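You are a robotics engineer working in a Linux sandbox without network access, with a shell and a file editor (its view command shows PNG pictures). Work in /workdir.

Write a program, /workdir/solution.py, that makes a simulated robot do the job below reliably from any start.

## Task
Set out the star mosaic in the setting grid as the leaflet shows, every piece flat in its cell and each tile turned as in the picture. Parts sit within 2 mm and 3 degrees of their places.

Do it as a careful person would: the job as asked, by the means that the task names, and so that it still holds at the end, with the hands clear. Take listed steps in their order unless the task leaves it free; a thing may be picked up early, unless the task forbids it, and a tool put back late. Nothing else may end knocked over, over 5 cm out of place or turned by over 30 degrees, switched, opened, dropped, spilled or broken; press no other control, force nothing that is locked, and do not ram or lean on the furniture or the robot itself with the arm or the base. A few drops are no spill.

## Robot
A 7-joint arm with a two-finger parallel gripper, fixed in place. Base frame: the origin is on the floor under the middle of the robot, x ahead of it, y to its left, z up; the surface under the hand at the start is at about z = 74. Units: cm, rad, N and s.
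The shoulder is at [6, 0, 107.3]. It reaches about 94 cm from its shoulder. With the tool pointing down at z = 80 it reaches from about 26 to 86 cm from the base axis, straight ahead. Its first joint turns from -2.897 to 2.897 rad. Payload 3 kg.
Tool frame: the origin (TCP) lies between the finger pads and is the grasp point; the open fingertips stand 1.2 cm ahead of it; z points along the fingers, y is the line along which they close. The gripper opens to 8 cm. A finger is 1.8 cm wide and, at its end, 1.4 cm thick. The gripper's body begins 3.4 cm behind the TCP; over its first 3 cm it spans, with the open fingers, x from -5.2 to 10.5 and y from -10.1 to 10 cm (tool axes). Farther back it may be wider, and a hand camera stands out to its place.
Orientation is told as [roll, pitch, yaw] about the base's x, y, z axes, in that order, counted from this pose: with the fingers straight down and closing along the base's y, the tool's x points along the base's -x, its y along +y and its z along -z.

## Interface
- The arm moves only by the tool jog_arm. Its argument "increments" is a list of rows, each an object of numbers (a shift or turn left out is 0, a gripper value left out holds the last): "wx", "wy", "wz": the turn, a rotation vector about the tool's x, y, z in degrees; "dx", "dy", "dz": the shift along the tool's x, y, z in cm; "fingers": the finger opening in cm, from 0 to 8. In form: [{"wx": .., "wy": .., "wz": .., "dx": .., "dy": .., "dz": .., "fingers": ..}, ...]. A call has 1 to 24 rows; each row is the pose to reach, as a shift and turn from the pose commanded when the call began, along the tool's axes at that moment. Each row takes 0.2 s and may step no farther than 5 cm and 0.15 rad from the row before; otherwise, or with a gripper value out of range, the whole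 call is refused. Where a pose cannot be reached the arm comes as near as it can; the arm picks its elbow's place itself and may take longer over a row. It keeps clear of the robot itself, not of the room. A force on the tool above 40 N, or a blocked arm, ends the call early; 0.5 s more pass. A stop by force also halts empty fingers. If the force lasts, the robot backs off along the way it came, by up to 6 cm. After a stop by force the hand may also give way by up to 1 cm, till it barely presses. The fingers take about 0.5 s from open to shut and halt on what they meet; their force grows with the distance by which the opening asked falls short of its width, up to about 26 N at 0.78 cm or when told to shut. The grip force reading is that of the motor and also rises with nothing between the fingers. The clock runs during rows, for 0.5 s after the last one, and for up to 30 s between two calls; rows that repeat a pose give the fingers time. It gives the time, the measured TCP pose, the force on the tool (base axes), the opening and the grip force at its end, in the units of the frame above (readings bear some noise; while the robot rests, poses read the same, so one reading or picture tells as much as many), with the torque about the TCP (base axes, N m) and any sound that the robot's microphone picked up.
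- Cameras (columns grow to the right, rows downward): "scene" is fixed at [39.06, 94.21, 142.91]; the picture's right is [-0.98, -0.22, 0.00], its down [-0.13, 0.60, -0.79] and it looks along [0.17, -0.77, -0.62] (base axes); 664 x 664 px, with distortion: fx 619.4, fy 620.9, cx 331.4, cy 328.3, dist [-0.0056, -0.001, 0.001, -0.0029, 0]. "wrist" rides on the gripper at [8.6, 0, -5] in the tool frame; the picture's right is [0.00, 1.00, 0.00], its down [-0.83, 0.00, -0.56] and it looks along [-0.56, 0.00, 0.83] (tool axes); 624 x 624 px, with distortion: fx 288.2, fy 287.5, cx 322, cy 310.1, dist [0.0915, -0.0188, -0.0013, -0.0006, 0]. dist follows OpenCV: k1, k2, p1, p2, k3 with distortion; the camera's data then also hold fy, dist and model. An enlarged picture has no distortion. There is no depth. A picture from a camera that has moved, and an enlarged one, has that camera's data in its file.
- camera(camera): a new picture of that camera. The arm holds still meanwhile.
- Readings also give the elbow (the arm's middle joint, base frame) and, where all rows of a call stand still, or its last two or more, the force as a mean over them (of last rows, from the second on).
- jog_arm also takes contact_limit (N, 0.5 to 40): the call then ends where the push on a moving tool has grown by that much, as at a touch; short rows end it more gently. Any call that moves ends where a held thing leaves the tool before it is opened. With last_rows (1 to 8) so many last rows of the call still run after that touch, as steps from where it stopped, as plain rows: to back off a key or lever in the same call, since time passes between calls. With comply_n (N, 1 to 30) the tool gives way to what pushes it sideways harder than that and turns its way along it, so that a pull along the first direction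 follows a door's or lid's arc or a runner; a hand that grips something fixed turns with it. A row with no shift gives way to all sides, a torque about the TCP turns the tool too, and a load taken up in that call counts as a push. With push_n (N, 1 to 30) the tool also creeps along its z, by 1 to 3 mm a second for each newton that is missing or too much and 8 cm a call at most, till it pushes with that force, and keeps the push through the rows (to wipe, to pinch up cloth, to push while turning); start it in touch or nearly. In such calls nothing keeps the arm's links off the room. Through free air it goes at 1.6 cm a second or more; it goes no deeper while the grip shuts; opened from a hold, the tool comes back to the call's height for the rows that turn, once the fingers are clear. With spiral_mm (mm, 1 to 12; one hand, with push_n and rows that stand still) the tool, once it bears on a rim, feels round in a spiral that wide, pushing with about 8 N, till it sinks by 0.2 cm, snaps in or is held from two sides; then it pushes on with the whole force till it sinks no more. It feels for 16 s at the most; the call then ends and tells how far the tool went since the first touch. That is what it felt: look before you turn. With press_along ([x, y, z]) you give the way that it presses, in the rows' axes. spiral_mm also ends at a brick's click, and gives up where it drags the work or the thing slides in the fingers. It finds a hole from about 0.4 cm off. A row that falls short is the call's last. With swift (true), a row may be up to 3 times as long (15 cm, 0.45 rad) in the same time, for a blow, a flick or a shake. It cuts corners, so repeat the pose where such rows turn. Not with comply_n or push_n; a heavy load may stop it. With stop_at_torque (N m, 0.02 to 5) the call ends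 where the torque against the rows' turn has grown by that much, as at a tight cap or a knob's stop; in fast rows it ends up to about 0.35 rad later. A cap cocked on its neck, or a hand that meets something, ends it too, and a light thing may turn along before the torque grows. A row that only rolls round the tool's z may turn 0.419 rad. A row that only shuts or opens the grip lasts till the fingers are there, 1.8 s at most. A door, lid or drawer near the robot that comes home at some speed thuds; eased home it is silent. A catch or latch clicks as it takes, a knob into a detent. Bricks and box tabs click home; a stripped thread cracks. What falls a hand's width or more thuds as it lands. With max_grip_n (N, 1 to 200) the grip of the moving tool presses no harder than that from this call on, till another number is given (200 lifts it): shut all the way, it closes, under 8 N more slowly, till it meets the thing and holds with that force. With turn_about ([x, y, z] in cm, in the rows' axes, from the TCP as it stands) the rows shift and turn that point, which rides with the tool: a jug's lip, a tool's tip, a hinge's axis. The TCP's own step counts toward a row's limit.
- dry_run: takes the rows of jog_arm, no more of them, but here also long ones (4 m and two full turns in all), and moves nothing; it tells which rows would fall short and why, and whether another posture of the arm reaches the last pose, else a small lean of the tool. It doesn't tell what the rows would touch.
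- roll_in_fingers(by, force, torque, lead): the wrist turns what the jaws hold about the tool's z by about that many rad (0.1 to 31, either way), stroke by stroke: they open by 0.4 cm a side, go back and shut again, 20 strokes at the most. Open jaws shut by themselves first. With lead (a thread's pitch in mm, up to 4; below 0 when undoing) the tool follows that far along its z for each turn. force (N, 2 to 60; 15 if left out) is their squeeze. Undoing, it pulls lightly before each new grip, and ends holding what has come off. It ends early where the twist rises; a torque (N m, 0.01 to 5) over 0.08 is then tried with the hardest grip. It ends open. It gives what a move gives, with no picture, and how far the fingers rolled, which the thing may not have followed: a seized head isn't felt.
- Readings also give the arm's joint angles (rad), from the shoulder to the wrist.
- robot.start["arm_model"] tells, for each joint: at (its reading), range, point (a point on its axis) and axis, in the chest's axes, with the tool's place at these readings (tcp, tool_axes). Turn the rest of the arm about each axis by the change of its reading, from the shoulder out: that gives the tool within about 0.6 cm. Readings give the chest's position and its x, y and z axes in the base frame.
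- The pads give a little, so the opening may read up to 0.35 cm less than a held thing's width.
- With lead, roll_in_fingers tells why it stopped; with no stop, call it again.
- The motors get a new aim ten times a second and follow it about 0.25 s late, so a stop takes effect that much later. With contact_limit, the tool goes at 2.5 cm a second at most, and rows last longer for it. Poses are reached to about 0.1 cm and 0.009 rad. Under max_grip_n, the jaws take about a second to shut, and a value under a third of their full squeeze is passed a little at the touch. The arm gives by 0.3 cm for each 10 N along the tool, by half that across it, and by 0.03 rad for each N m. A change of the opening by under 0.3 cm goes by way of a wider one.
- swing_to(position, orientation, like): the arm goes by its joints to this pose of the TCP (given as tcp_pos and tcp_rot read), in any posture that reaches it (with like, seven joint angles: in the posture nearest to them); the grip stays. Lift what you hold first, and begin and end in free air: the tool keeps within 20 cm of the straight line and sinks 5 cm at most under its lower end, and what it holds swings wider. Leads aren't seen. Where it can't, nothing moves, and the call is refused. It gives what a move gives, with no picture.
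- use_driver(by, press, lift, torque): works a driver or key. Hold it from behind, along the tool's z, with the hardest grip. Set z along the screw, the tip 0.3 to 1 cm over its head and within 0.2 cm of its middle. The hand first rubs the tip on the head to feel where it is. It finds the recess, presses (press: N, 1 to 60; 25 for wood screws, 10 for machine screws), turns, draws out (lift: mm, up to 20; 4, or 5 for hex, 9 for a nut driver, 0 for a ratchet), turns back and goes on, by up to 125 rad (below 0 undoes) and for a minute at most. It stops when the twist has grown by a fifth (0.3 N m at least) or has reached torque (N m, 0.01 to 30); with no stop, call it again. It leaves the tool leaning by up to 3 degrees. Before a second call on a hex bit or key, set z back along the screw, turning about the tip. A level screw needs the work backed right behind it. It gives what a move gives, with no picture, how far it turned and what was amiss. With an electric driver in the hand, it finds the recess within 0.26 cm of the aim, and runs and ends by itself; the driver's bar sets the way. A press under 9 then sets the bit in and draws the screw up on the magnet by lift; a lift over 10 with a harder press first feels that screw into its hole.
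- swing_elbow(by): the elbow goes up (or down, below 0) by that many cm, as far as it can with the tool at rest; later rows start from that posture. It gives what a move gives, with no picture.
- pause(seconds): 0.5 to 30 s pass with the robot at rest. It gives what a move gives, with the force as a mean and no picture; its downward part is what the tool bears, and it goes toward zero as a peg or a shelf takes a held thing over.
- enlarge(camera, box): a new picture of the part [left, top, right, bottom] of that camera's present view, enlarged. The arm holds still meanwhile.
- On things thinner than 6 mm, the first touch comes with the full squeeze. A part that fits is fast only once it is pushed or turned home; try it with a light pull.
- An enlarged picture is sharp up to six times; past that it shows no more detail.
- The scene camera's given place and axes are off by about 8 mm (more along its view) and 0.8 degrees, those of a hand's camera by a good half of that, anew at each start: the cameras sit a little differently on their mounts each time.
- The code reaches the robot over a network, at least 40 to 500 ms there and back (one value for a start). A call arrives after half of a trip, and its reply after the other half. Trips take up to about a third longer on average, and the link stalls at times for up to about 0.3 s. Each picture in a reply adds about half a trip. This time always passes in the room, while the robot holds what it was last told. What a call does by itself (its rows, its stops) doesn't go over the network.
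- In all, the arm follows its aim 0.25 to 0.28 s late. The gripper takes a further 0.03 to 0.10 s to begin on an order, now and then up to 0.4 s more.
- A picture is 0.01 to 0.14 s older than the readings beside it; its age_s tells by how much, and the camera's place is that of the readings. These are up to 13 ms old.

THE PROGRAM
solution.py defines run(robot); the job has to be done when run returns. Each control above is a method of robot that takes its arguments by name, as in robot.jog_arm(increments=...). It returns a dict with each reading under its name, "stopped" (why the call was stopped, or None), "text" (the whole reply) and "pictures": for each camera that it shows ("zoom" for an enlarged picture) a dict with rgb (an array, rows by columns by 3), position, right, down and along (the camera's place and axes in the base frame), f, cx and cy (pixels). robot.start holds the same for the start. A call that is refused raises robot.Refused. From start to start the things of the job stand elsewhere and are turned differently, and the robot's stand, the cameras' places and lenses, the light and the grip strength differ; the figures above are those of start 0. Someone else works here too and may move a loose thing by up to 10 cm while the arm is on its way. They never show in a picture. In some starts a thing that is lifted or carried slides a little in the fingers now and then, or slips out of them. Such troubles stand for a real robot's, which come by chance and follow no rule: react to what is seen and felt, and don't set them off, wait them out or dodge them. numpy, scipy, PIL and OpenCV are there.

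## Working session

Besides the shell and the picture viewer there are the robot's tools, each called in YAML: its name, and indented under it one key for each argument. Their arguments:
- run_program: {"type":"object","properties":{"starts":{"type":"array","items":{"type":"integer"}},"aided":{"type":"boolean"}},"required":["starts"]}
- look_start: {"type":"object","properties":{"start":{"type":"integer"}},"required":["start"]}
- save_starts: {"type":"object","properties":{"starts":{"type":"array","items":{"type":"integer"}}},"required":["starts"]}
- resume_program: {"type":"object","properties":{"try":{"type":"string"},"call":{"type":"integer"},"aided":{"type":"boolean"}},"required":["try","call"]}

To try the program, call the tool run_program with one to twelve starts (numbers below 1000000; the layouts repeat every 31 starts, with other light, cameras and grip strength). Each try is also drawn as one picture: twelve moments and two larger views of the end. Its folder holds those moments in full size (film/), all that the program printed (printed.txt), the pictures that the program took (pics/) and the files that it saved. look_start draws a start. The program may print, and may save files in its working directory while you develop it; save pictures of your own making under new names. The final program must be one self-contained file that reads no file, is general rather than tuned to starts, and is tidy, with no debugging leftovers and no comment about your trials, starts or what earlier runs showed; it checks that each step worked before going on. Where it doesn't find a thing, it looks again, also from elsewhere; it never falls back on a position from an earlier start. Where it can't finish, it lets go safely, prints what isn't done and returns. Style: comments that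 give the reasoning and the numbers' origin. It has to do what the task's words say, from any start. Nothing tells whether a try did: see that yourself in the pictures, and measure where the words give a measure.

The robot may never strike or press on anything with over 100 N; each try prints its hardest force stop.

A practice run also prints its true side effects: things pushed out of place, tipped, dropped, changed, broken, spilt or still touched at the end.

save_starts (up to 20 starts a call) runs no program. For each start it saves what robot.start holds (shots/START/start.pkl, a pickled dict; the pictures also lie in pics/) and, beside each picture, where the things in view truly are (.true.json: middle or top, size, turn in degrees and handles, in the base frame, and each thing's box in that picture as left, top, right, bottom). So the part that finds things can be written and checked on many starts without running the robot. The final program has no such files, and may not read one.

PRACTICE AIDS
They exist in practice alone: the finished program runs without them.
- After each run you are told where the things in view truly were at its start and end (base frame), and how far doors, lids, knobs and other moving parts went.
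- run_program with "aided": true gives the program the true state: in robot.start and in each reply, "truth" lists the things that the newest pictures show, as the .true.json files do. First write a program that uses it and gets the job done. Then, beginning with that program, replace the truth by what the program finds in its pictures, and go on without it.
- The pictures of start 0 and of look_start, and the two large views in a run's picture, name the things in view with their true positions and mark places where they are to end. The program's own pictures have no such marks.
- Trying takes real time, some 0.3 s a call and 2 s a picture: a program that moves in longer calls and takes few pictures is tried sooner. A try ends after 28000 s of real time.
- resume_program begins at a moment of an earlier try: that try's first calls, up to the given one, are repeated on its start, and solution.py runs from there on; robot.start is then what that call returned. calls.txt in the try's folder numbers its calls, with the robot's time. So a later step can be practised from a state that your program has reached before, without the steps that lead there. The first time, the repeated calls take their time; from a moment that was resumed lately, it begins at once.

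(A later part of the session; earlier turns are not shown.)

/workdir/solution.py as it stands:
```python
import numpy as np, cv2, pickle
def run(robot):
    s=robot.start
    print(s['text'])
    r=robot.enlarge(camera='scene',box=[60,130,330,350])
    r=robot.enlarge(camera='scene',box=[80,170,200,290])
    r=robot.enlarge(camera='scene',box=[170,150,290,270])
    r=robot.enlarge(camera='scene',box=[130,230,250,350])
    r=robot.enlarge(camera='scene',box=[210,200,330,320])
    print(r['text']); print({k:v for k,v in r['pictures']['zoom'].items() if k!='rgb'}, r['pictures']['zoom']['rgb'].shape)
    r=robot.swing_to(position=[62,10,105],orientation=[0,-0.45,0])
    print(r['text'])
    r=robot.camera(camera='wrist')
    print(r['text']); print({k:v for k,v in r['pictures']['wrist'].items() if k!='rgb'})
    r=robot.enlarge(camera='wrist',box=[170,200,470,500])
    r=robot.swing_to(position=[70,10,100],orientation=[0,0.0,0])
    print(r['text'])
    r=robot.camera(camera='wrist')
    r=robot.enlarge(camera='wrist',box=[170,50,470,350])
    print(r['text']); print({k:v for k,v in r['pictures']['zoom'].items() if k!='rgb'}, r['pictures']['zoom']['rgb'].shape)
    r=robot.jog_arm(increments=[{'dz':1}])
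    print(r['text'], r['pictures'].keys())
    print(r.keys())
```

View /workdir/runs/003_start4/pics/008_zoom.png

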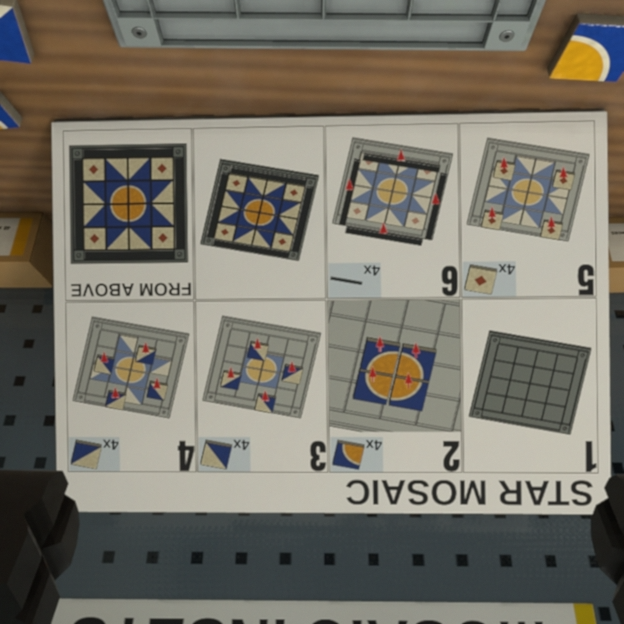

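View /workdir/runs/003_start4/pics/012_zoom.png

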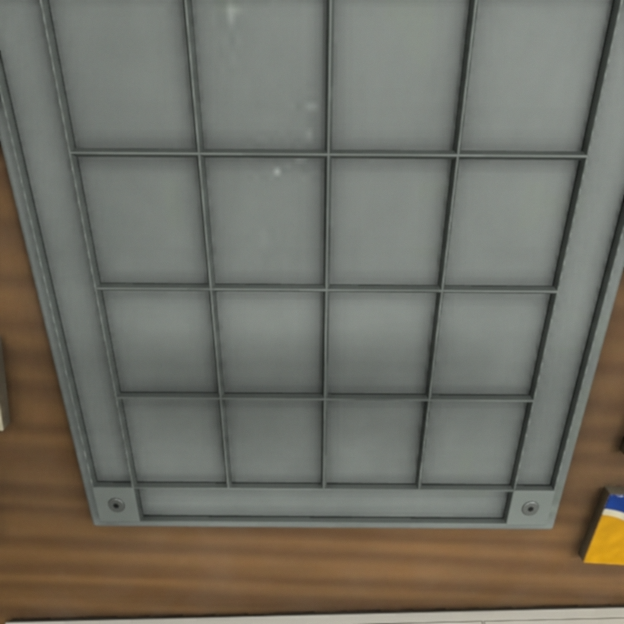

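View /workdir/runs/003_start4/pics/001_zoom.png

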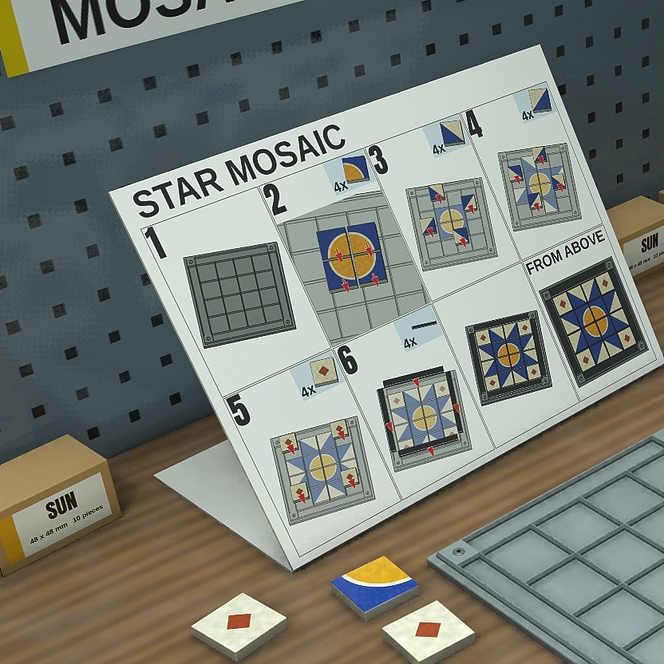

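View /workdir/runs/003_start4/pics/011_wrist.png

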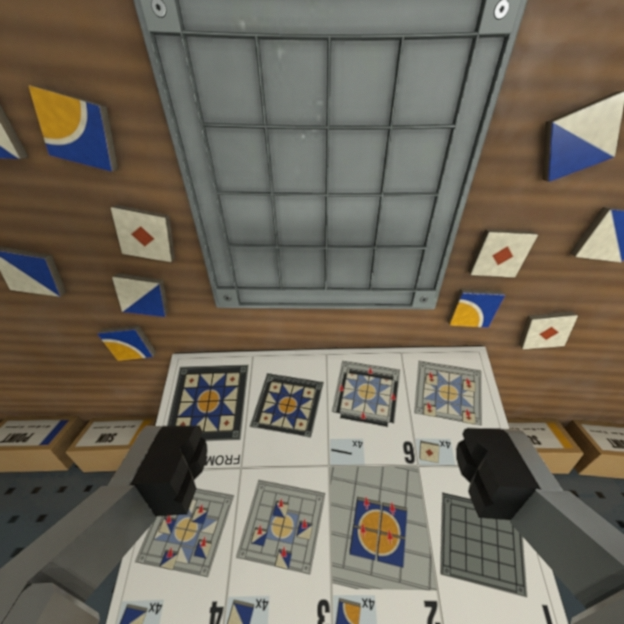

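```bash
cd /workdir; mkdir -p dev; cat > dev/lib.py <<'E'
import json,numpy as np,cv2,pickle
def load(path):
    d=json.load(open(path[:-4]+'.json'))
    d={k:(np.array(v,float) if isinstance(v,list) else v) for k,v in d.items()}
    d['rgb']=cv2.imread(path)[...,::-1].copy()
    return d
def proj(pic,P):
    R=np.array([pic['right'],pic['down'],pic['along']])
    c=(np.asarray(P,float)-pic['position'])@R.T
    x,y=c[...,0]/c[...,2],c[...,1]/c[...,2]
    if 'dist' in pic:
        k1,k2,p1,p2,k3=pic['dist'];r2=x*x+y*y;g=1+k1*r2+k2*r2*r2+k3*r2**3
        x,y=x*g+2*p1*x*y+p2*(r2+2*x*x),y*g+p1*(r2+2*y*y)+2*p2*x*y
    return np.stack([x*pic['f']+pic['cx'],y*pic.get('fy',pic['f'])+pic['cy']],-1)
def rect(pic,x0,x1,y0,y1,z,s):
    X,Y=np.meshgrid(np.arange(x1,x0,-1/s),np.arange(y1,y0,-1/s),indexing='ij')
    uv=proj(pic,np.stack([X,Y,np.full_like(X,z)],-1)).astype(np.float32)
    return cv2.remap(pic['rgb'],uv[...,0],uv[...,1],cv2.INTER_CUBIC)
def save(n,im): cv2.imwrite(n,im[...,::-1] if im.ndim==3 else im)
E
python3 -c "
import sys;sys.path.insert(0,'dev')
from lib import *
p=load('runs/003_start4/pics/011_wrist.png')
save('tmp/a.png',rect(p,50,100,-20,40,74.8,16))
"
```

```text
(no output)
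```

View /workdir/tmp/a.png

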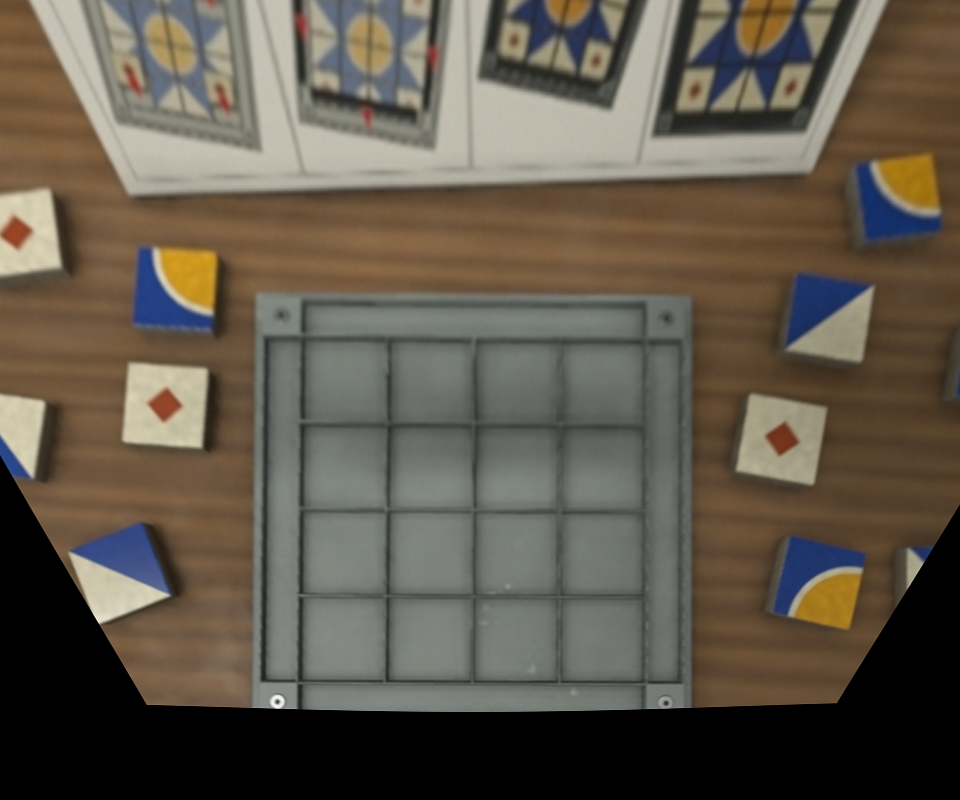

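```bash
cd /workdir; cat > dev/xhead.py <<'E'
import numpy as np, cv2, pickle, math
from scipy.spatial.transform import Rotation as Rot
R0=np.diag([-1.,1,-1])
def rmat(rpy): return Rot.from_euler('xyz',rpy).as_matrix()@R0
class A:
    def __init__(s,robot):
        s.r=robot; s.last=robot.start; s.log=[]; s.f=8
    def call(s,name,**k):
        r=getattr(s.r,name)(**k)
        if 'tcp_pos' in r: s.last=r
        s.log.append((name,k,{a:b for a,b in r.items() if a!='pictures'},{c:{a:b for a,b in p.items() if a!='rgb'} for c,p in r.get('pictures',{}).items()}))
        pickle.dump(s.log,open('log.pkl','wb'))
        return r
    @property
    def p(s): return np.array(s.last['tcp_pos'])
    @property
    def R(s): return rmat(s.last['tcp_rot'])
    def go(s,p,rpy=None,fingers=None,step=4.,hold=0,**k):
        R=s.R if rpy is None else rmat(rpy)
        d=s.R.T@(np.array(p)-s.p); w=Rot.from_matrix(s.R.T@R).as_rotvec()
        n=max(1,int(np.ceil(max(np.linalg.norm(d)/step,np.linalg.norm(w)/0.14))))
        rows=[]
        for i in list(range(1,n+1))+[n]*hold:
            t=i/n; r=dict(zip(('dx','dy','dz','wx','wy','wz'),map(float,np.r_[d*t,np.degrees(w)*t])))
            if fingers is not None: r['fingers']=fingers
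            rows.append(r)
        r=s.call('jog_arm',increments=rows,**k)
        print('go',np.round(p,2),rpy,'->',r['tcp_pos'],r['tcp_rot'],'F',r['wrist_force'],'gap',r['finger_gap'],r['grip_force'],r['stopped'],'t',r['time'])
        return r
    def swing(s,p,rpy):
        r=s.call('swing_to',position=list(map(float,p)),orientation=list(map(float,rpy)))
        print('swing',p,rpy,'->',r['tcp_pos'],r['tcp_rot'],r['joint angles'],r['stopped'],'t',r['time'])
    def cam(s): return s.call('camera',camera='wrist')['pictures']['wrist']
    def zoom(s,box,camera='wrist'): return s.call('enlarge',camera=camera,box=list(map(int,box)))['pictures']['zoom']
def proj(pic,P):
    R=np.array([pic['right'],pic['down'],pic['along']])
    c=(np.asarray(P,float)-pic['position'])@R.T
    x,y=c[...,0]/c[...,2],c[...,1]/c[...,2]
    if 'dist' in pic:
        k1,k2,p1,p2,k3=pic['dist'];r2=x*x+y*y;g=1+k1*r2+k2*r2*r2+k3*r2**3
        x,y=x*g+2*p1*x*y+p2*(r2+2*x*x),y*g+p1*(r2+2*y*y)+2*p2*x*y
    return np.stack([x*pic['f']+pic['cx'],y*pic.get('fy',pic['f'])+pic['cy']],-1)
E
cat dev/xhead.py - > solution.py <<'E'
def run(robot):
    a=A(robot)
    a.swing([78,10,102],[0,-0.3,0])
    pic=a.cam()
    for b in ([60,130,200,270],[190,130,330,270],[320,130,460,270],[190,270,330,410],[60,270,200,410]):
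        pass
    a.swing([62,10,105],[0,-0.45,0])
    a.zoom([196,256,266,326]); a.zoom([260,345,330,415]); a.zoom([196,345,266,415]); a.zoom([325,340,395,410])
    G=np.array([68,10.4,74.5])
    for yaw,h,back in ((0,100,3),(0,88,6),(1.57,95,3),(3.1,92,0),(1.2,90,5),(-1.57,95,3),(-0.8,88,6)):
        a.swing([G[0]-back*np.cos(yaw),G[1]-back*np.sin(yaw),h],[0,0,yaw]); pic=a.cam()
    a.swing([62,18,84],[0,0,0]); pic=a.cam()
    u=proj(pic,[57.3,21.5,74.5]); a.zoom([u[0]-70,max(0,u[1]-70),u[0]+70,max(0,u[1]-70)+140])
    a.go([50,10,84],[0,0,0],fingers=0)
    pic=a.cam(); a.zoom([240,380,400,540])
    for x,y in ((50,10),(65.35,13.05),(68,13.05),(65.35,10.4),(70.65,7.75),(76,2.4),(56,22.5)):
        a.go([x,y,78],[0,0,0]); a.go([x,y,76.6],[0,0,0])
        a.go([x,y,74.5],[0,0,0],step=0.1,contact_limit=3)
        r=a.call('pause',seconds=0.5); print(r['tcp_pos'],r['wrist_force'])
        a.go([x,y,78],[0,0,0])
    a.go([50,10,95],[0,0,0],fingers=8)
E
```

```text
(no output)
```

run_program:
  starts: [4]
  aided: true

```text
start 4: the program ran to its end; ended at 87 s after 63 calls; force stops 0; side effects: none; picture: runs/004_start4/film.png
truly, at the start (base frame, cm): sun mosaic tile middle [46.1, 36.3, 74.5], turned 28.0 degrees; point mosaic tile middle [51.7, -20.6, 74.5], turned 95.0 degrees; point mosaic tile middle [64.3, 31.2, 74.5], turned 112.0 degrees; diamond mosaic tile middle [84.8, 37.6, 74.5], turned -82.0 degrees; border strip middle [74.4, 51.1, 74.5], turned -3.0 degrees; sun mosaic tile middle [63.9, -11.0, 74.5], turned -13.0 degrees; point mosaic tile middle [62.1, 39.3, 74.5], turned 85.0 degrees; point mosaic tile middle [46.8, 1.5, 74.5], turned 164.0 degrees; diamond mosaic tile middle [48.7, 20.8, 74.5], turned 0.0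 degrees; border strip middle [66.8, 45.6, 74.5], turned -7.0 degrees; sun mosaic tile middle [81.5, 28.1, 74.5], turned 86.0 degrees; point mosaic tile middle [80.1, -11.6, 74.5], turned 171.0 degrees; point mosaic tile middle [63.7, -18.7, 74.5], turned 90.0 degrees; diamond mosaic tile middle [72.6, -8.7, 74.5], turned -100.0 degrees; border strip middle [61.0, -27.5, 74.5], turned -3.0 degrees; sun mosaic tile middle [87.5, -15.8, 74.5], turned 98.0 degrees
truly, at the end (base frame, cm): sun mosaic tile middle [46.1, 36.3, 74.5], turned 28.0 degrees; point mosaic tile middle [51.7, -20.6, 74.5], turned 95.0 degrees; point mosaic tile middle [64.3, 31.2, 74.5], turned 112.0 degrees; diamond mosaic tile middle [84.8, 37.6, 74.5], turned -82.0 degrees; border strip middle [74.4, 51.1, 74.5], turned -3.0 degrees; sun mosaic tile middle [63.9, -11.0, 74.5], turned -13.0 degrees; point mosaic tile middle [62.1, 39.3, 74.5], turned 85.0 degrees; point mosaic tile middle [46.8, 1.5, 74.5], turned 164.0 degrees; diamond mosaic tile middle [48.7, 20.8, 74.5], turned 0.0 degrees; border strip middle [66.8, 45.6, 74.5], turned -7.0 degrees; sun mosaic tile middle [81.5, 28.1, 74.5], turned 86.0 degrees; point mosaic tile middle [80.1, -11.6, 74.5], turned 171.0 degrees; point mosaic tile middle [63.7, -18.7, 74.5], turned 90.0 degrees; diamond mosaic tile middle [72.6, -8.7, 74.5], turned -100.0 degrees; border strip middle [61.0, -27.5, 74.5], turned -3.0 degrees; sun mosaic tile middle [87.5, -15.8, 74.5], turned 98.0 degrees
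 0.003, -0.003] F [0.2, 0.1, 0.0] gap 0.0 19.9 stopped in row 3: the force on the tool changed by as much as was asked; the commanded pose now lies on the row's line, as far along as the tool got t 60.6
[65.49, 10.27, 76.51] [-0.1, 0.1, 0.6]
go [65.35 10.4  78.  ] [0, 0, 0] -> [65.19, 10.49, 78.05] [0.002, -0.002, 0.005] F [-0.3, -0.3, -0.7] gap 0.0 19.6 None t 63.0
go [70.65  7.75 78.  ] [0, 0, 0] -> [70.71, 7.73, 77.94] [-0.003, 0.007, -0.004] F [-0.2, 0.7, -0.2] gap 0.0 19.9 None t 64.3
go [70.65  7.75 76.6 ] [0, 0, 0] -> [70.74, 7.78, 76.7] [0.004, -0.003, -0.004] F [0.5, -0.3, -1.1] gap 0.0 20.1 None t 65.3
go [70.65  7.75 74.5 ] [0, 0, 0] -> [70.64, 7.71, 76.05] [0.002, -0.003, -0.004] F [-0.8, 0.4, -0.1] gap 0.0 20.0 stopped in row 9: the force on the tool changed by as much as was asked; the commanded pose now lies on the row's line, as far along as the tool got t 68.0
[70.64, 7.71, 76.05] [0.4, -0.3, -0.2]
go [70.65  7.75 78.  ] [0, 0, 0] -> [70.73, 7.78, 77.95] [0.002, -0.003, 0.005] F [-0.5, 0.2, -0.1] gap 0.0 19.9 None t 70.4
go [76.   2.4 78. ] [0, 0, 0] -> [75.87, 2.63, 78.16] [-0.004, 0.003, 0.0] F [0.6, 0.3, 0.8] gap 0.0 19.9 None t 71.7
go [76.   2.4 76.6] [0, 0, 0] -> [75.92, 2.41, 76.5] [0.002, -0.004, -0.002] F [-1.1, 0.8, -0.9] gap 0.0 20.0 None t 73.0
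go [76.   2.4 74.5] [0, 0, 0] -> [75.97, 2.25, 76.02] [0.0, -0.002, -0.002] F [0.0, -0.4, 0.1] gap 0.0 19.8 stopped in row 7: the force on the tool changed by as much as was asked; the commanded pose now lies on the row's line, as far along as the tool got t 75.2
[75.98, 2.25, 76.02] [0.2, -1.0, 0.0]
go [76.   2.4 78. ] [0, 0, 0] -> [76.06, 2.34, 78.05] [0.0, -0.002, -0.002] F [0.0, 0.4, -0.2] gap 0.0 19.7 None t 77.7
go [56.  22.5 78. ] [0, 0, 0] -> [55.92, 22.18, 77.94] [-0.007, 0.002, 0.004] F [0.5, 0.1, -0.2] gap 0.0 20.2 None t 80.1
go [56.  22.5 76.6] [0, 0, 0] -> [55.92, 22.59, 76.59] [0.007, 0.005, 0.005] F [0.3, -1.1, 0.2] gap 0.0 20.4 None t 81.2
go [56.  22.5 74.5] [0, 0, 0] -> [55.91, 22.59, 76.56] [0.007, 0.005, 0.005] F [-0.5, 0.0, 0.9] gap 0.0 20.0 stopped in row 3: the force on the tool changed by as much as was asked; the commanded pose now lies on the row's line, as far along as the tool got t 82.6
[55.91, 22.59, 76.56] [-0.3, 0.3, 1.1]
go [56.  22.5 78. ] [0, 0, 0] -> [56.13, 22.62, 77.97] [0.002, -0.002, -0.005] F [0.3, 0.1, 0.4] gap 0.0 19.9 None t 85.0
go [50 10 95] [0, 0, 0] -> [49.67, 10.16, 94.99] [-0.002, -0.005, 0.0] F [0.3, -0.2, 0.5] gap 8.01 0.0 None t 87.0
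```

```bash
cd /workdir; cut -c1-210 runs/004_start4/printed.txt; ls runs/004_start4 runs/004_start4/pics | grep -v json | tr '\n' ' '; python3 -c "
import cv2,numpy as np,glob
f=sorted(glob.glob('runs/004_start4/pics/*zoom.png'))
a=[cv2.imread(x) for x in f[:4]]
a=[cv2.rotate(x,cv2.ROTATE_180) for x in a]
cv2.imwrite('tmp/a.png',np.vstack([np.hstack(a[:2]),np.hstack(a[2:])]))
cv2.imwrite('tmp/b.png',np.hstack([cv2.imread(x) for x in f[4:]]))
"
```

```text
swing [78, 10, 102] [0, -0.3, 0] -> [78.03, 9.97, 101.99] [0.005, -0.298, -0.004] [0.197, 0.45, -0.063, 1.667, -0.017, 0.73, 0.161] None t 2.2
swing [62, 10, 105] [0, -0.45, 0] -> [61.96, 9.98, 104.99] [0.003, -0.448, 0.002] [0.164, -0.072, 0.012, 2.37, -0.183, 0.407, 0.326] None t 5.0
swing [np.float64(65.0), np.float64(10.4), 100] [0, 0, 0] -> [64.98, 10.41, 100.0] [-0.002, 0.002, -0.001] [0.223, 0.225, -0.051, 1.965, 0.012, 0.955, 0.169] None t 8.8
swing [np.float64(62.0), np.float64(10.4), 88] [0, 0, 0] -> [62.0, 10.43, 87.94] [0.0, 0.0, 0.0] [0.375, 0.349, -0.192, 2.15, 0.108, 0.651, 0.108] None t 10.8
swing [np.float64(67.9976110198678), np.float64(7.400000951204497), 95] [0, 0, 1.57] -> [67.95, 7.36, 95.05] [0.0, 0.0, 1.569] [-0.689, 0.545, 0.901, 1.883, -0.517, 0.965, -1.122] None t 14.1
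swing [np.float64(68.0), np.float64(10.4), 92] [0, 0, 3.1] -> [67.99, 10.34, 91.99] [0.0, 0.0, 3.103] [-0.759, 0.75, 1.066, 1.855, -0.773, 1.021, -2.464] None t 17.5
swing [np.float64(66.18821122761663), np.float64(5.739804570163869), 90] [0, 0, 1.2] -> [66.22, 5.78, 90.04] [0.0, -0.002, 1.199] [-0.164, 0.403, 0.269, 2.005, -0.15, 0.75, -1.004] None t 21.0
swing [np.float64(67.9976110198678), np.float64(13.399999048795504), 95] [0, 0, -1.57] -> [68.0, 13.33, 94.99] [-0.002, -0.002, -1.571] [1.121, 0.691, -1.063, 1.822, 0.693, 1.058, 1.36] None t 25.7
swing [np.float64(63.819759743917004), np.float64(14.704136545397137), 88] [0, 0, -0.8] -> [63.79, 14.67, 88.0] [-0.004, -0.005, -0.798] [0.885, 0.508, -0.656, 2.03, 0.443, 0.747, 0.756] None t 28.1
swing [62, 18, 84] [0, 0, 0] -> [62.01, 17.98, 84.01] [-0.003, -0.003, 0.0] [0.461, 0.471, -0.147, 2.077, 0.11, 0.599, 0.237] None t 30.4
go [50 10 84] [0, 0, 0] -> [49.85, 10.05, 83.89] [0.005, -0.002, -0.002] F [0.4, 1.2, 0.3] gap 0.0 20.2 None t 33.1
go [50 10 78] [0, 0, 0] -> [50.22, 9.95, 78.22] [-0.002, 0.007, -0.004] F [-0.2, -0.1, 0.9] gap 0.0 19.6 None t 35.6
go [50.  10.  76.6] [0, 0, 0] -> [49.85, 10.01, 76.51] [-0.002, -0.002, 0.005] F [-0.8, 0.0, 0.5] gap 0.0 19.8 None t 36.7
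go [50.  10.  74.5] [0, 0, 0] -> [49.99, 10.02, 75.22] [-0.002, -0.002, 0.005] F [-0.5, -0.3, 0.1] gap 0.0 20.1 stopped in row 15: the force on the tool changed by as much as was asked; the commanded pose now l
[49.99, 10.02, 75.22] [0.0, -0.4, -0.3]
go [50 10 78] [0, 0, 0] -> [49.96, 10.09, 78.01] [0.005, 0.005, -0.005] F [0.2, 0.7, 0.1] gap 0.0 20.2 None t 43.1
go [65.35 13.05 78.  ] [0, 0, 0] -> [65.73, 13.17, 77.83] [-0.003, 0.002, -0.003] F [0.2, 0.0, 0.5] gap 0.0 19.2 None t 44.7
go [65.35 13.05 76.6 ] [0, 0, 0] -> [65.29, 12.97, 76.7] [-0.002, -0.002, 0.005] F [-0.5, -0.3, -0.3] gap 0.0 20.5 None t 45.8
go [65.35 13.05 74.5 ] [0, 0, 0] -> [65.05, 12.9, 76.02] [-0.002, 0.0, 0.005] F [-0.3, -0.2, -0.2] gap 0.0 20.0 stopped in row 11: the force on the tool changed by as much as was asked; the commanded pose now l
[65.07, 12.92, 76.02] [-0.3, 0.1, 0.5]
go [65.35 13.05 78.  ] [0, 0, 0] -> [65.32, 13.12, 78.02] [0.005, -0.007, -0.003] F [-0.2, -0.1, 0.3] gap 0.0 20.3 None t 51.2
go [68.   13.05 78.  ] [0, 0, 0] -> [67.95, 12.99, 78.01] [-0.004, 0.003, 0.007] F [0.1, -0.4, 0.6] gap 0.0 19.8 None t 52.4
go [68.   13.05 76.6 ] [0, 0, 0] -> [67.93, 12.96, 76.54] [0.003, -0.002, -0.003] F [-1.4, -0.1, 0.2] gap 0.0 20.2 None t 53.4
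go [68.   13.05 74.5 ] [0, 0, 0] -> [67.97, 13.01, 76.52] [0.003, -0.002, -0.003] F [-0.7, 0.9, 0.0] gap 0.0 20.4 stopped in row 3: the force on the tool changed by as much as was asked; the commanded pose now 
[67.97, 13.0, 76.52] [0.0, 0.0, -0.5]
go [68.   13.05 78.  ] [0, 0, 0] -> [68.01, 13.08, 77.93] [-0.003, 0.004, -0.005] F [-0.8, 0.1, -0.6] gap 0.0 19.7 None t 57.2
go [65.35 10.4  78.  ] [0, 0, 0] -> [65.38, 10.46, 78.03] [0.005, -0.003, 0.005] F [-0.1, -0.5, 0.0] gap 0.0 20.1 None t 58.2
go [65.35 10.4  76.6 ] [0, 0, 0] -> [65.5, 10.26, 76.52] [-0.003, 0.005, -0.003] F [0.1, 0.3, 0.8] gap 0.0 20.0 None t 59.3
go [65.35 10.4  74.5 ] [0, 0, 0] -> [65.48, 10.29, 76.51] [-0.003, 0.003, -0.003] F [0.2, 0.1, 0.0] gap 0.0 19.9 stopped in row 3: the force on the tool changed by as much as was asked; the commanded pose now l
[65.49, 10.27, 76.51] [-0.1, 0.1, 0.6]
go [65.35 10.4  78.  ] [0, 0, 0] -> [65.19, 10.49, 78.05] [0.002, -0.002, 0.005] F [-0.3, -0.3, -0.7] gap 0.0 19.6 None t 63.0
go [70.65  7.75 78.  ] [0, 0, 0] -> [70.71, 7.73, 77.94] [-0.003, 0.007, -0.004] F [-0.2, 0.7, -0.2] gap 0.0 19.9 None t 64.3
go [70.65  7.75 76.6 ] [0, 0, 0] -> [70.74, 7.78, 76.7] [0.004, -0.003, -0.004] F [0.5, -0.3, -1.1] gap 0.0 20.1 None t 65.3
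go [70.65  7.75 74.5 ] [0, 0, 0] -> [70.64, 7.71, 76.05] [0.002, -0.003, -0.004] F [-0.8, 0.4, -0.1] gap 0.0 20.0 stopped in row 9: the force on the tool changed by as much as was asked; the commanded pose now 
[70.64, 7.71, 76.05] [0.4, -0.3, -0.2]
go [70.65  7.75 78.  ] [0, 0, 0] -> [70.73, 7.78, 77.95] [0.002, -0.003, 0.005] F [-0.5, 0.2, -0.1] gap 0.0 19.9 None t 70.4
go [76.   2.4 78. ] [0, 0, 0] -> [75.87, 2.63, 78.16] [-0.004, 0.003, 0.0] F [0.6, 0.3, 0.8] gap 0.0 19.9 None t 71.7
go [76.   2.4 76.6] [0, 0, 0] -> [75.92, 2.41, 76.5] [0.002, -0.004, -0.002] F [-1.1, 0.8, -0.9] gap 0.0 20.0 None t 73.0
go [76.   2.4 74.5] [0, 0, 0] -> [75.97, 2.25, 76.02] [0.0, -0.002, -0.002] F [0.0, -0.4, 0.1] gap 0.0 19.8 stopped in row 7: the force on the tool changed by as much as was asked; the commanded pose now lies o
[75.98, 2.25, 76.02] [0.2, -1.0, 0.0]
go [76.   2.4 78. ] [0, 0, 0] -> [76.06, 2.34, 78.05] [0.0, -0.002, -0.002] F [0.0, 0.4, -0.2] gap 0.0 19.7 None t 77.7
go [56.  22.5 78. ] [0, 0, 0] -> [55.92, 22.18, 77.94] [-0.007, 0.002, 0.004] F [0.5, 0.1, -0.2] gap 0.0 20.2 None t 80.1
go [56.  22.5 76.6] [0, 0, 0] -> [55.92, 22.59, 76.59] [0.007, 0.005, 0.005] F [0.3, -1.1, 0.2] gap 0.0 20.4 None t 81.2
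go [56.  22.5 74.5] [0, 0, 0] -> [55.91, 22.59, 76.56] [0.007, 0.005, 0.005] F [-0.5, 0.0, 0.9] gap 0.0 20.0 stopped in row 3: the force on the tool changed by as much as was asked; the commanded pose now lies 
[55.91, 22.59, 76.56] [-0.3, 0.3, 1.1]
go [56.  22.5 78. ] [0, 0, 0] -> [56.13, 22.62, 77.97] [0.002, -0.002, -0.005] F [0.3, 0.1, 0.4] gap 0.0 19.9 None t 85.0
go [50 10 95] [0, 0, 0] -> [49.67, 10.16, 94.99] [-0.002, -0.005, 0.0] F [0.3, -0.2, 0.5] gap 8.01 0.0 None t 87.0
runs/004_start4: calls.txt film film.png log.pkl pics printed.txt solution.py  runs/004_start4/pics: 000_scene.png 000_wrist.png 002_wrist.png 004_zoom.png 006_zoom.png 007_zoom.png 008_zoom.png 010_wrist.png 013_wrist.png 015_wrist.png 018_wrist.png 020_wrist.png 023_wrist.png 025_wrist.png 027_wrist.png 028_zoom.png 031_wrist.png 032_zoom.png 
```

View /workdir/tmp/a.png

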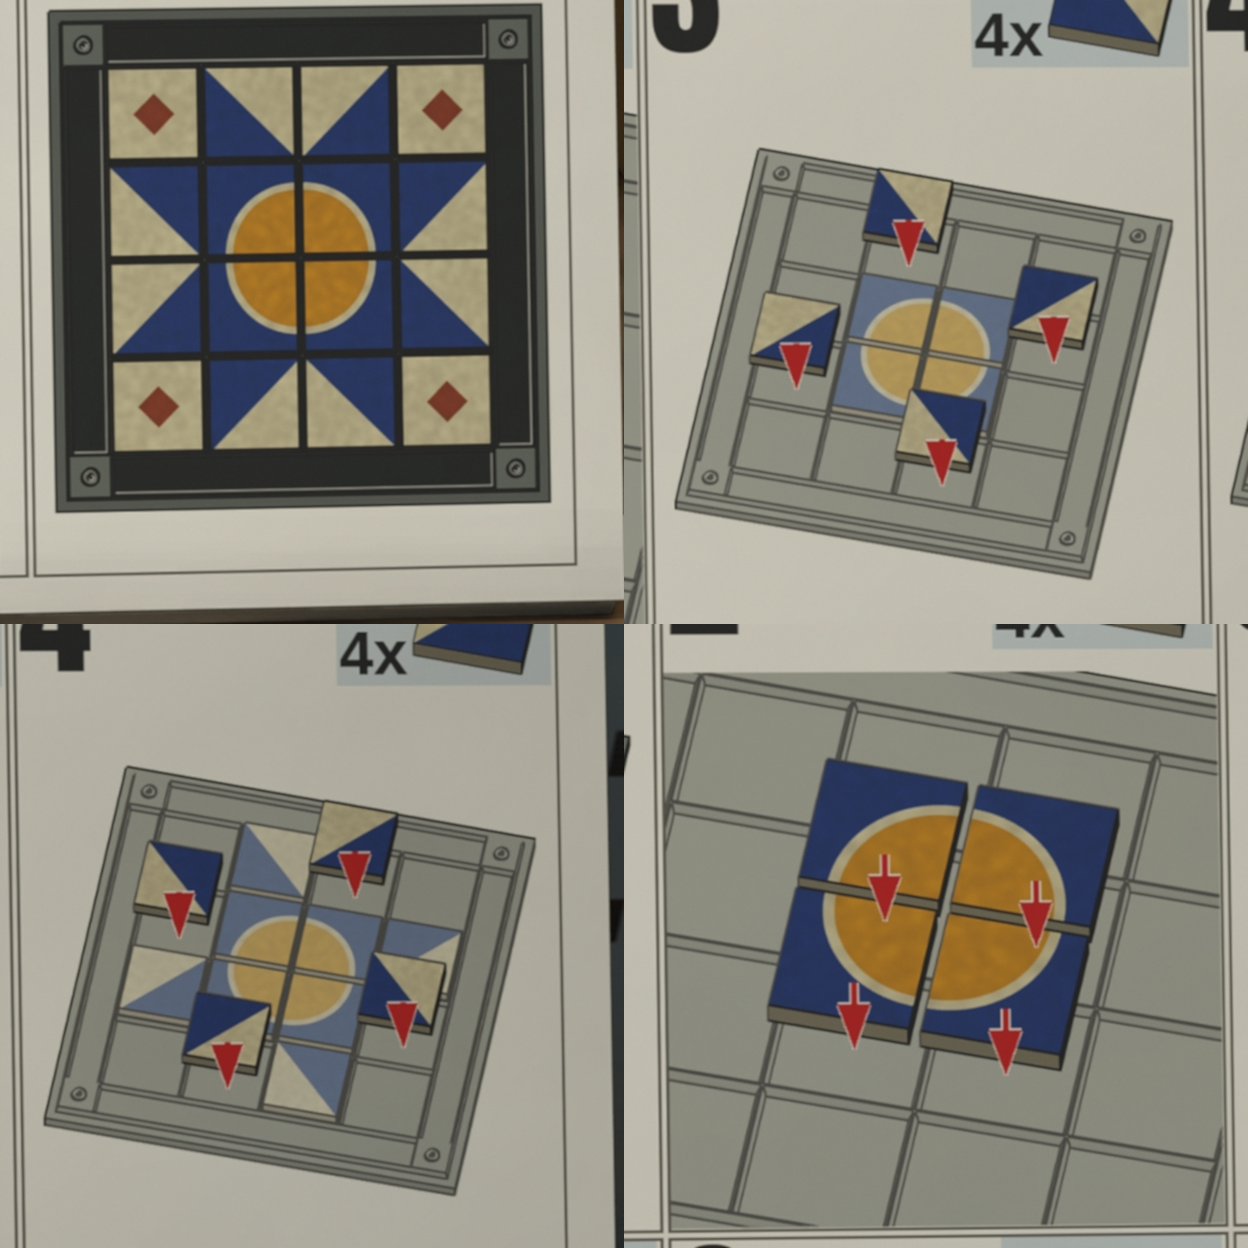

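View /workdir/tmp/b.png

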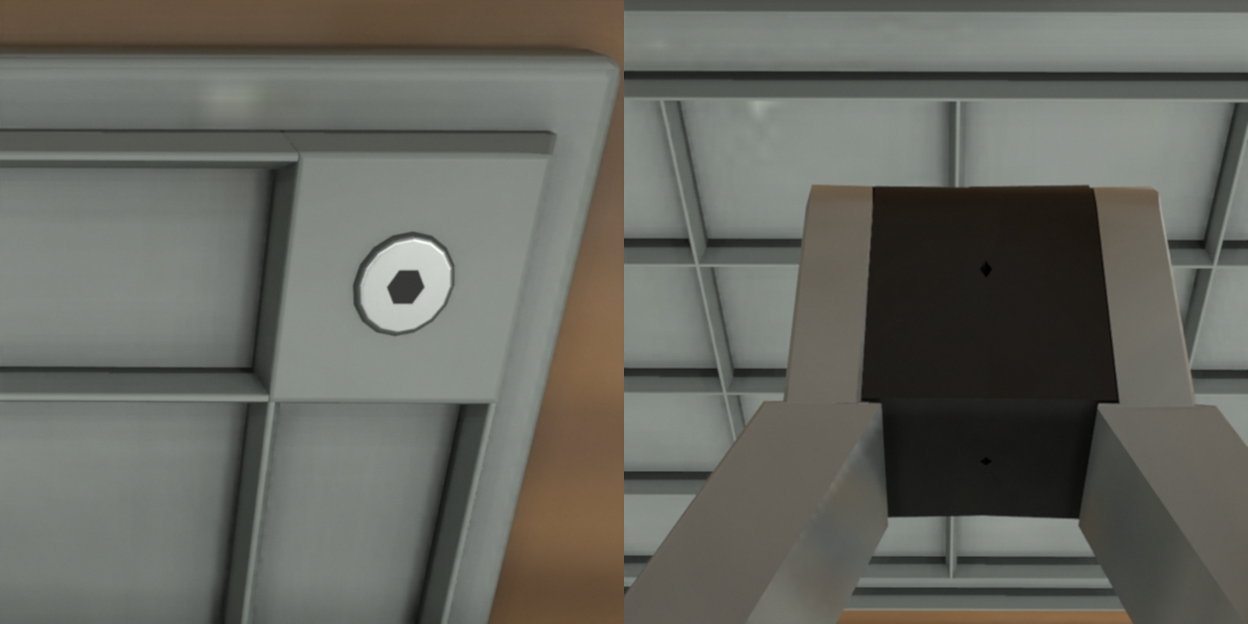

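```bash
cd /workdir; cat > tmp/c1.py <<'E'
import sys;sys.path.insert(0,'dev')
from lib import *
import glob
from scipy.spatial.transform import Rotation as Rot
fs=sorted(glob.glob('runs/004_start4/pics/*wrist.png'))[1:]
a=[rect(load(f),51,85,-6.6,27.4,75.3,11) for f in fs]
save('tmp/a.png',np.vstack([np.hstack(a[i*4:i*4+4]) for i in range(2)]))
log=pickle.load(open('runs/004_start4/log.pkl','rb'))
R0=np.diag([-1.,1,-1])
def rmat(rpy): return Rot.from_euler('xyz',rpy).as_matrix()@R0
np.set_printoptions(precision=3,suppress=True,linewidth=200)
for n,k,r,p in log:
    if 'wrist' in p:
        p=p['wrist'];R=rmat(r['tcp_rot']);C=np.array([p['right'],p['down'],p['along']]).T
        print(R.T@(p['position']-r['tcp_pos']),np.degrees(Rot.from_matrix(R.T@C).as_euler('xyz')))
cp=None
for n,k,r,p in log:
    if n=='swing_to': cp=np.array(k['position']);cR=rmat(k['orientation'])
    elif n=='jog_arm':
        w=k['increments'][-1]; d=cR@[w['dx'],w['dy'],w['dz']]
        if r['stopped']:
            t=(np.array(r['tcp_pos'])-cp)@d/(d@d)
        else: t=1
        cp=cp+d*t;cR=cR@Rot.from_rotvec(t*np.radians([w['wx'],w['wy'],w['wz']])).as_matrix()
        print(d,len(k['increments']),'err',np.array(r['tcp_pos'])-cp,Rot.from_matrix(rmat(r['tcp_rot'])@cR.T).as_rotvec(),bool(r['stopped']))
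E
python3 tmp/c1.py
```

```text
Traceback (most recent call last):
  File "/workdir/tmp/c1.py", line 14, in <module>
    p=p['wrist'];R=rmat(r['tcp_rot']);C=np.array([p['right'],p['down'],p['along']]).T
                        ~^^^^^^^^^^^
KeyError: 'tcp_rot'
```

View /workdir/tmp/a.png

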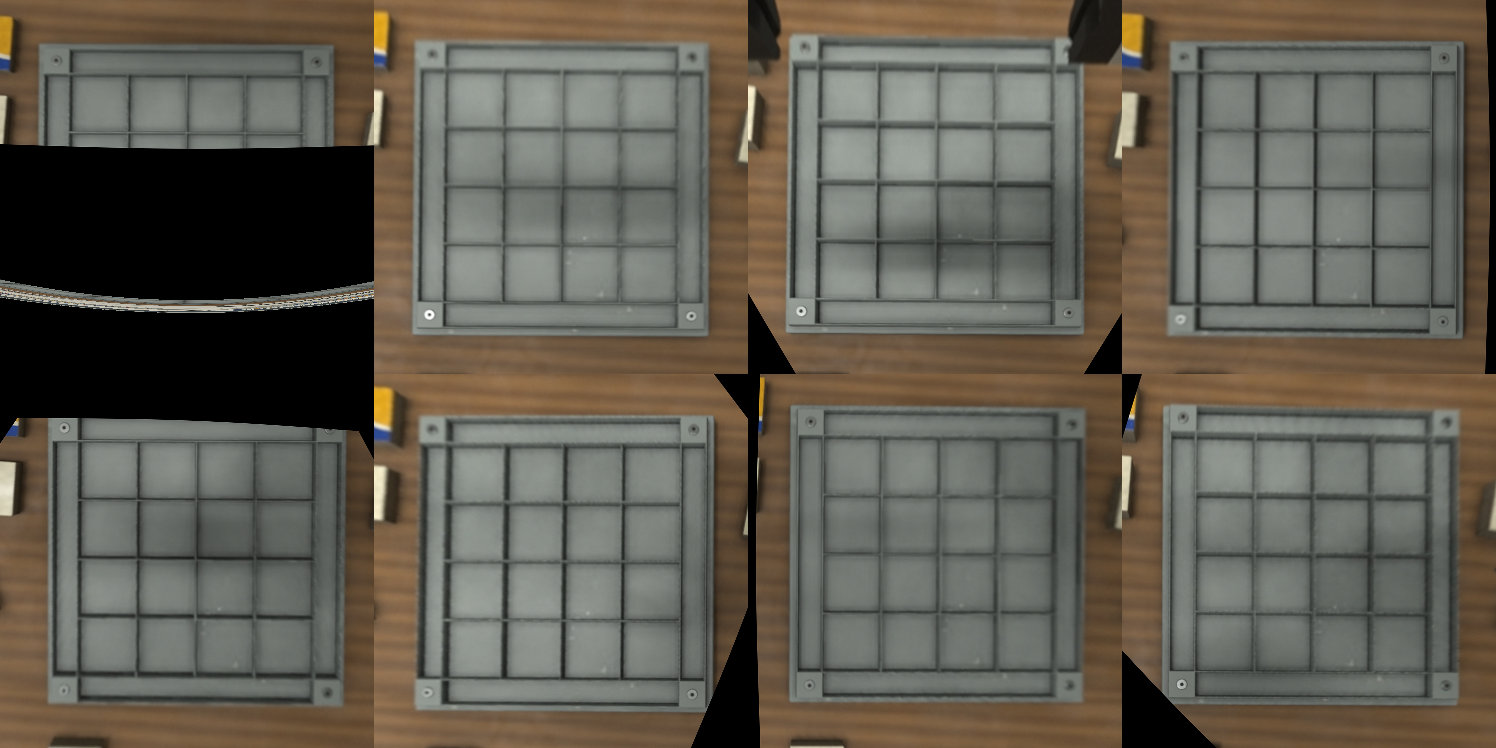

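```bash
cd /workdir; cat > tmp/c1.py <<'E'
import sys;sys.path.insert(0,'dev')
from lib import *
import glob
from scipy.spatial.transform import Rotation as Rot
from scipy.optimize import least_squares
log=pickle.load(open('runs/004_start4/log.pkl','rb'))
R0=np.diag([-1.,1,-1])
def rmat(rpy): return Rot.from_euler('xyz',rpy).as_matrix()@R0
np.set_printoptions(precision=3,suppress=True,linewidth=200)
for n,k,r,p in log:
    if 'tcp_pos' in r: last=r
    r=last
    if 'wrist' in p:
        p=p['wrist'];R=rmat(r['tcp_rot']);C=np.array([p['right'],p['down'],p['along']]).T
        print(R.T@(p['position']-r['tcp_pos']),np.degrees(Rot.from_matrix(R.T@C).as_euler('xyz')))
cp=None
for n,k,r,p in log:
    if n=='swing_to': cp=np.array(k['position']);cR=rmat(k['orientation'])
    elif n=='jog_arm':
        w=k['increments'][-1]; d=cR@[w['dx'],w['dy'],w['dz']]
        if r['stopped']:
            t=(np.array(r['tcp_pos'])-cp)@d/(d@d)
        else: t=1
        cp=cp+d*t;cR=cR@Rot.from_rotvec(t*np.radians([w['wx'],w['wy'],w['wz']])).as_matrix()
        print(d,len(k['increments']),'err',np.array(r['tcp_pos'])-cp,Rot.from_matrix(rmat(r['tcp_rot'])@cR.T).as_rotvec(),bool(r['stopped']))
fs=sorted(glob.glob('runs/004_start4/pics/*wrist.png'))[1:-1]
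obs=[]
for f in fs:
    p=load(f)
    for sx in (-1,1):
        for sy in (-1,1):
            c=np.array([68.2+11.9*sx,10.4+11.9*sy]);s=40
            uv=proj(p,[*c,75.3])
            if uv.min()<12 or uv.max()>612 or uv[1]>420 or (f.endswith('002_wrist.png') and sx<0): continue
            g=rect(p,c[0]-1.3,c[0]+1.3,c[1]-1.3,c[1]+1.3,75.3,s).astype(np.float32).mean(2)
            d=cv2.GaussianBlur(g,(0,0),.1*s)-cv2.GaussianBlur(g,(0,0),.16*s)
            d=d[20:-20,20:-20]
            i,j=np.unravel_index(d.argmin(),d.shape)
            P=[c[0]+1.3-(i+20)/s,c[1]+1.3-(j+20)/s,75.3]
            obs.append((p,sx,sy,proj(p,P),f[-13:-10]))
def res(x):
    out=[]
    for p,sx,sy,uv,f in obs:
        C=np.array([p['right'],p['down'],p['along']]).T
        q=dict(p);q['position']=p['position']+C@x[:3];q['right'],q['down'],q['along']=(C@Rot.from_rotvec(x[3:6]).as_matrix()).T
        q['f']=p['f']*(1+x[11]);q['fy']=p['fy']*(1+x[11])
        c,s=np.cos(x[9]),np.sin(x[9])
        P=[x[6]+x[10]*(c*sx-s*sy),x[7]+x[10]*(s*sx+c*sy),x[8]]
        out.append(proj(q,P)-uv)
    return np.ravel(out)
r=least_squares(res,np.r_[np.zeros(6),68,10,75.3,0,11.9,0],loss='soft_l1',f_scale=.3)
print(r.x,np.degrees(r.x[3:6]));print(np.sqrt(np.diag(np.linalg.inv(r.jac.T@r.jac)))*.2)
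for o,e in zip(obs,r.fun.reshape(-1,2)): print(o[4],o[1:4],e)
E
python3 tmp/c1.py
```

```text
[ 8.58   0.027 -5.104] [-34.292  -0.007  90.02 ]
[ 8.58   0.031 -5.123] [-34.24   -0.011  90.085]
[ 8.59 -0.02 -5.12] [-34.203  -0.028  89.971]
[ 8.59  -0.065 -5.09 ] [-34.221   0.013  90.085]
[ 8.646 -0.004 -5.13 ] [-34.262  -0.012  90.111]
[ 8.594 -0.092 -5.077] [-34.204   0.075  89.876]
[ 8.63   0.048 -5.117] [-34.129  -0.04   89.954]
[ 8.575  0.083 -5.113] [-34.153   0.04   90.174]
[ 8.595  0.065 -5.126] [-34.181   0.025  90.113]
[ 8.54  -0.011 -5.187] [-34.036  -0.052  90.039]
[-12.01   -7.98    0.002] 4 err [-0.14   0.03  -0.112] [ 0.002 -0.005 -0.002] False
[ 0.121 -0.061 -5.891] 2 err [ 0.109 -0.008  0.108] [-0.     0.002 -0.006] False
[-0.217  0.049 -1.62 ] 1 err [-0.044  0.003  0.019] [-0.002 -0.    -0.001] False
[ 0.15  -0.006 -2.01 ] 21 err [0.002 0.017 0.   ] [-0.003 -0.001  0.002] True
[ 0.014 -0.029  2.78 ] 1 err [-0.042  0.116  0.01 ] [ 0.002  0.004 -0.003] False
[15.381  3.004  0.042] 4 err [ 0.347  0.192 -0.212] [-0.001  0.006 -0.006] False
[-0.372 -0.121 -1.232] 1 err [ 0.279  0.112 -0.109] [-0.003  0.004 -0.001] False
[ 0.068  0.087 -2.199] 23 err [0.014 0.011 0.001] [-0.004  0.005  0.001] True
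[0.274 0.122 1.981] 1 err [0.01  0.109 0.02 ] [ 0.001 -0.004 -0.002] False
[ 2.68  -0.064 -0.031] 1 err [-0.04   0.044  0.04 ] [-0.003 -0.001  0.005] False
[ 0.049  0.064 -1.41 ] 1 err [-0.109 -0.05  -0.02 ] [ 0.    -0.003  0.002] False
[ 0.064  0.09  -2.04 ] 21 err [-0.07  -0.002 -0.002] [ 0.    -0.003  0.002] True
[0.035 0.05  1.48 ] 1 err [-0.065  0.018 -0.072] [-0.003  0.001 -0.003] False
[-2.652 -2.688  0.06 ] 1 err [-0.043  0.086 -0.032] [ 0.002 -0.002  0.002] False
[-0.033 -0.063 -1.43 ] 1 err [ 0.11  -0.051 -0.112] [-0.001  0.003 -0.001] False
[-0.144  0.142 -2.02 ] 21 err [ 0.098 -0.029 -0.009] [-0.001  0.001 -0.001] True
[-0.142  0.128  1.49 ] 1 err [-0.05   0.043  0.041] [ 0.001 -0.001  0.004] False
[ 5.45  -2.76  -0.052] 2 err [ 0.021  0.044 -0.017] [-0.002  0.006 -0.   ] False
[-0.052  0.023 -1.34 ] 1 err [0.102 0.071 0.083] [ 0.002  0.003 -0.004] False
[-0.083 -0.035 -2.2  ] 23 err [ 0.024  0.01  -0.001] [ 0.001  0.002 -0.005] True
[0.005 0.042 1.95 ] 1 err [ 0.109  0.038 -0.051] [ 0.003 -0.001 -0.   ] False
[ 5.271 -5.378  0.063] 2 err [-0.023  0.266  0.096] [-0.001  0.002 -0.   ] False
[ 0.134 -0.228 -1.56 ] 1 err [-0.107  0.275 -0.004] [ 0.001 -0.002 -0.002] False
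[ 0.077 -0.012 -2.   ] 21 err [-0.075  0.118 -0.004] [-0.001 -0.001 -0.003] True
[0.025 0.149 1.98 ] 1 err [-0.01   0.058  0.046] [-0.001 -0.005 -0.005] False
[-20.155  20.065   0.051] 8 err [ 0.006 -0.166 -0.115] [-0.008 -0.003 -0.001] False
[ 0.076  0.33  -1.338] 1 err [-0.071 -0.086 -0.127] [-0.001  0.002  0.004] False
[ 0.085 -0.089 -2.09 ] 21 err [-0.087 -0.08  -0.   ] [-0.     0.003  0.005] True
[ 0.085 -0.09   1.44 ] 1 err [ 0.047  0.041 -0.03 ] [ 0.002  0.001 -0.   ] False
[ -6.14  -12.588  17.05 ] 6 err [-0.273  0.169 -0.06 ] [-0.    -0.004 -0.   ] False
[-0.304 -0.479  0.709 -0.01  -0.001 -0.006 68.235 10.016 75.397 -0.    11.517  0.004] [-0.548 -0.072 -0.369]
[0.017 0.054 0.066 0.001 0.001 0.    0.004 0.003 0.092 0.001 0.013 0.001]
002 (1, -1, array([192.727, 133.832])) [-0.146 -0.02 ]
002 (1, 1, array([458.897, 133.9  ])) [0.079 0.081]
010 (-1, -1, array([176.005, 102.734])) [-0.077  0.53 ]
010 (-1, 1, array([469.951, 103.911])) [-0.031  0.445]
010 (1, -1, array([231.375, 330.835])) [-0.014  0.379]
010 (1, 1, array([412.632, 332.071])) [0.27  0.263]
013 (-1, -1, array([ 96.923, 174.426])) [-0.035  0.137]
013 (-1, 1, array([546.492, 177.983])) [-0.389 -0.006]
015 (-1, -1, array([507.365,  91.416])) [ 0.114 -0.168]
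015 (-1, 1, array([426.608, 356.131])) [ 0.23  -0.136]
015 (1, -1, array([142.193,  90.491])) [0.238 0.005]
015 (1, 1, array([219.772, 355.229])) [ 0.046 -0.123]
018 (-1, -1, array([453.037, 353.502])) [ 0.771 -0.529]
018 (-1, 1, array([215.921, 358.368])) [ 0.027 -0.192]
018 (1, 1, array([95.042, 24.125])) [ 0.035 -0.21 ]
020 (-1, -1, array([463.799,  53.343])) [0.177 0.397]
020 (-1, 1, array([487.002, 372.218])) [ 0.267 -0.173]
020 (1, -1, array([ 87.266, 225.097])) [0.05  0.117]
023 (-1, -1, array([224.58 , 359.442])) [-0.087 -0.031]
023 (-1, 1, array([154.516, 104.281])) [-0.393 -0.08 ]
023 (1, -1, array([429.222, 361.381])) [ 0.031 -0.027]
023 (1, 1, array([511.251, 106.171])) [-0.128 -0.131]
025 (-1, -1, array([107.88 , 346.629])) [-0.04  -0.223]
025 (-1, 1, array([323.666,  61.628])) [-0.077 -0.535]
025 (1, 1, array([548.859, 325.756])) [-1.742 19.516]
027 (-1, 1, array([413.816, 200.562])) [0.075 0.103]
```

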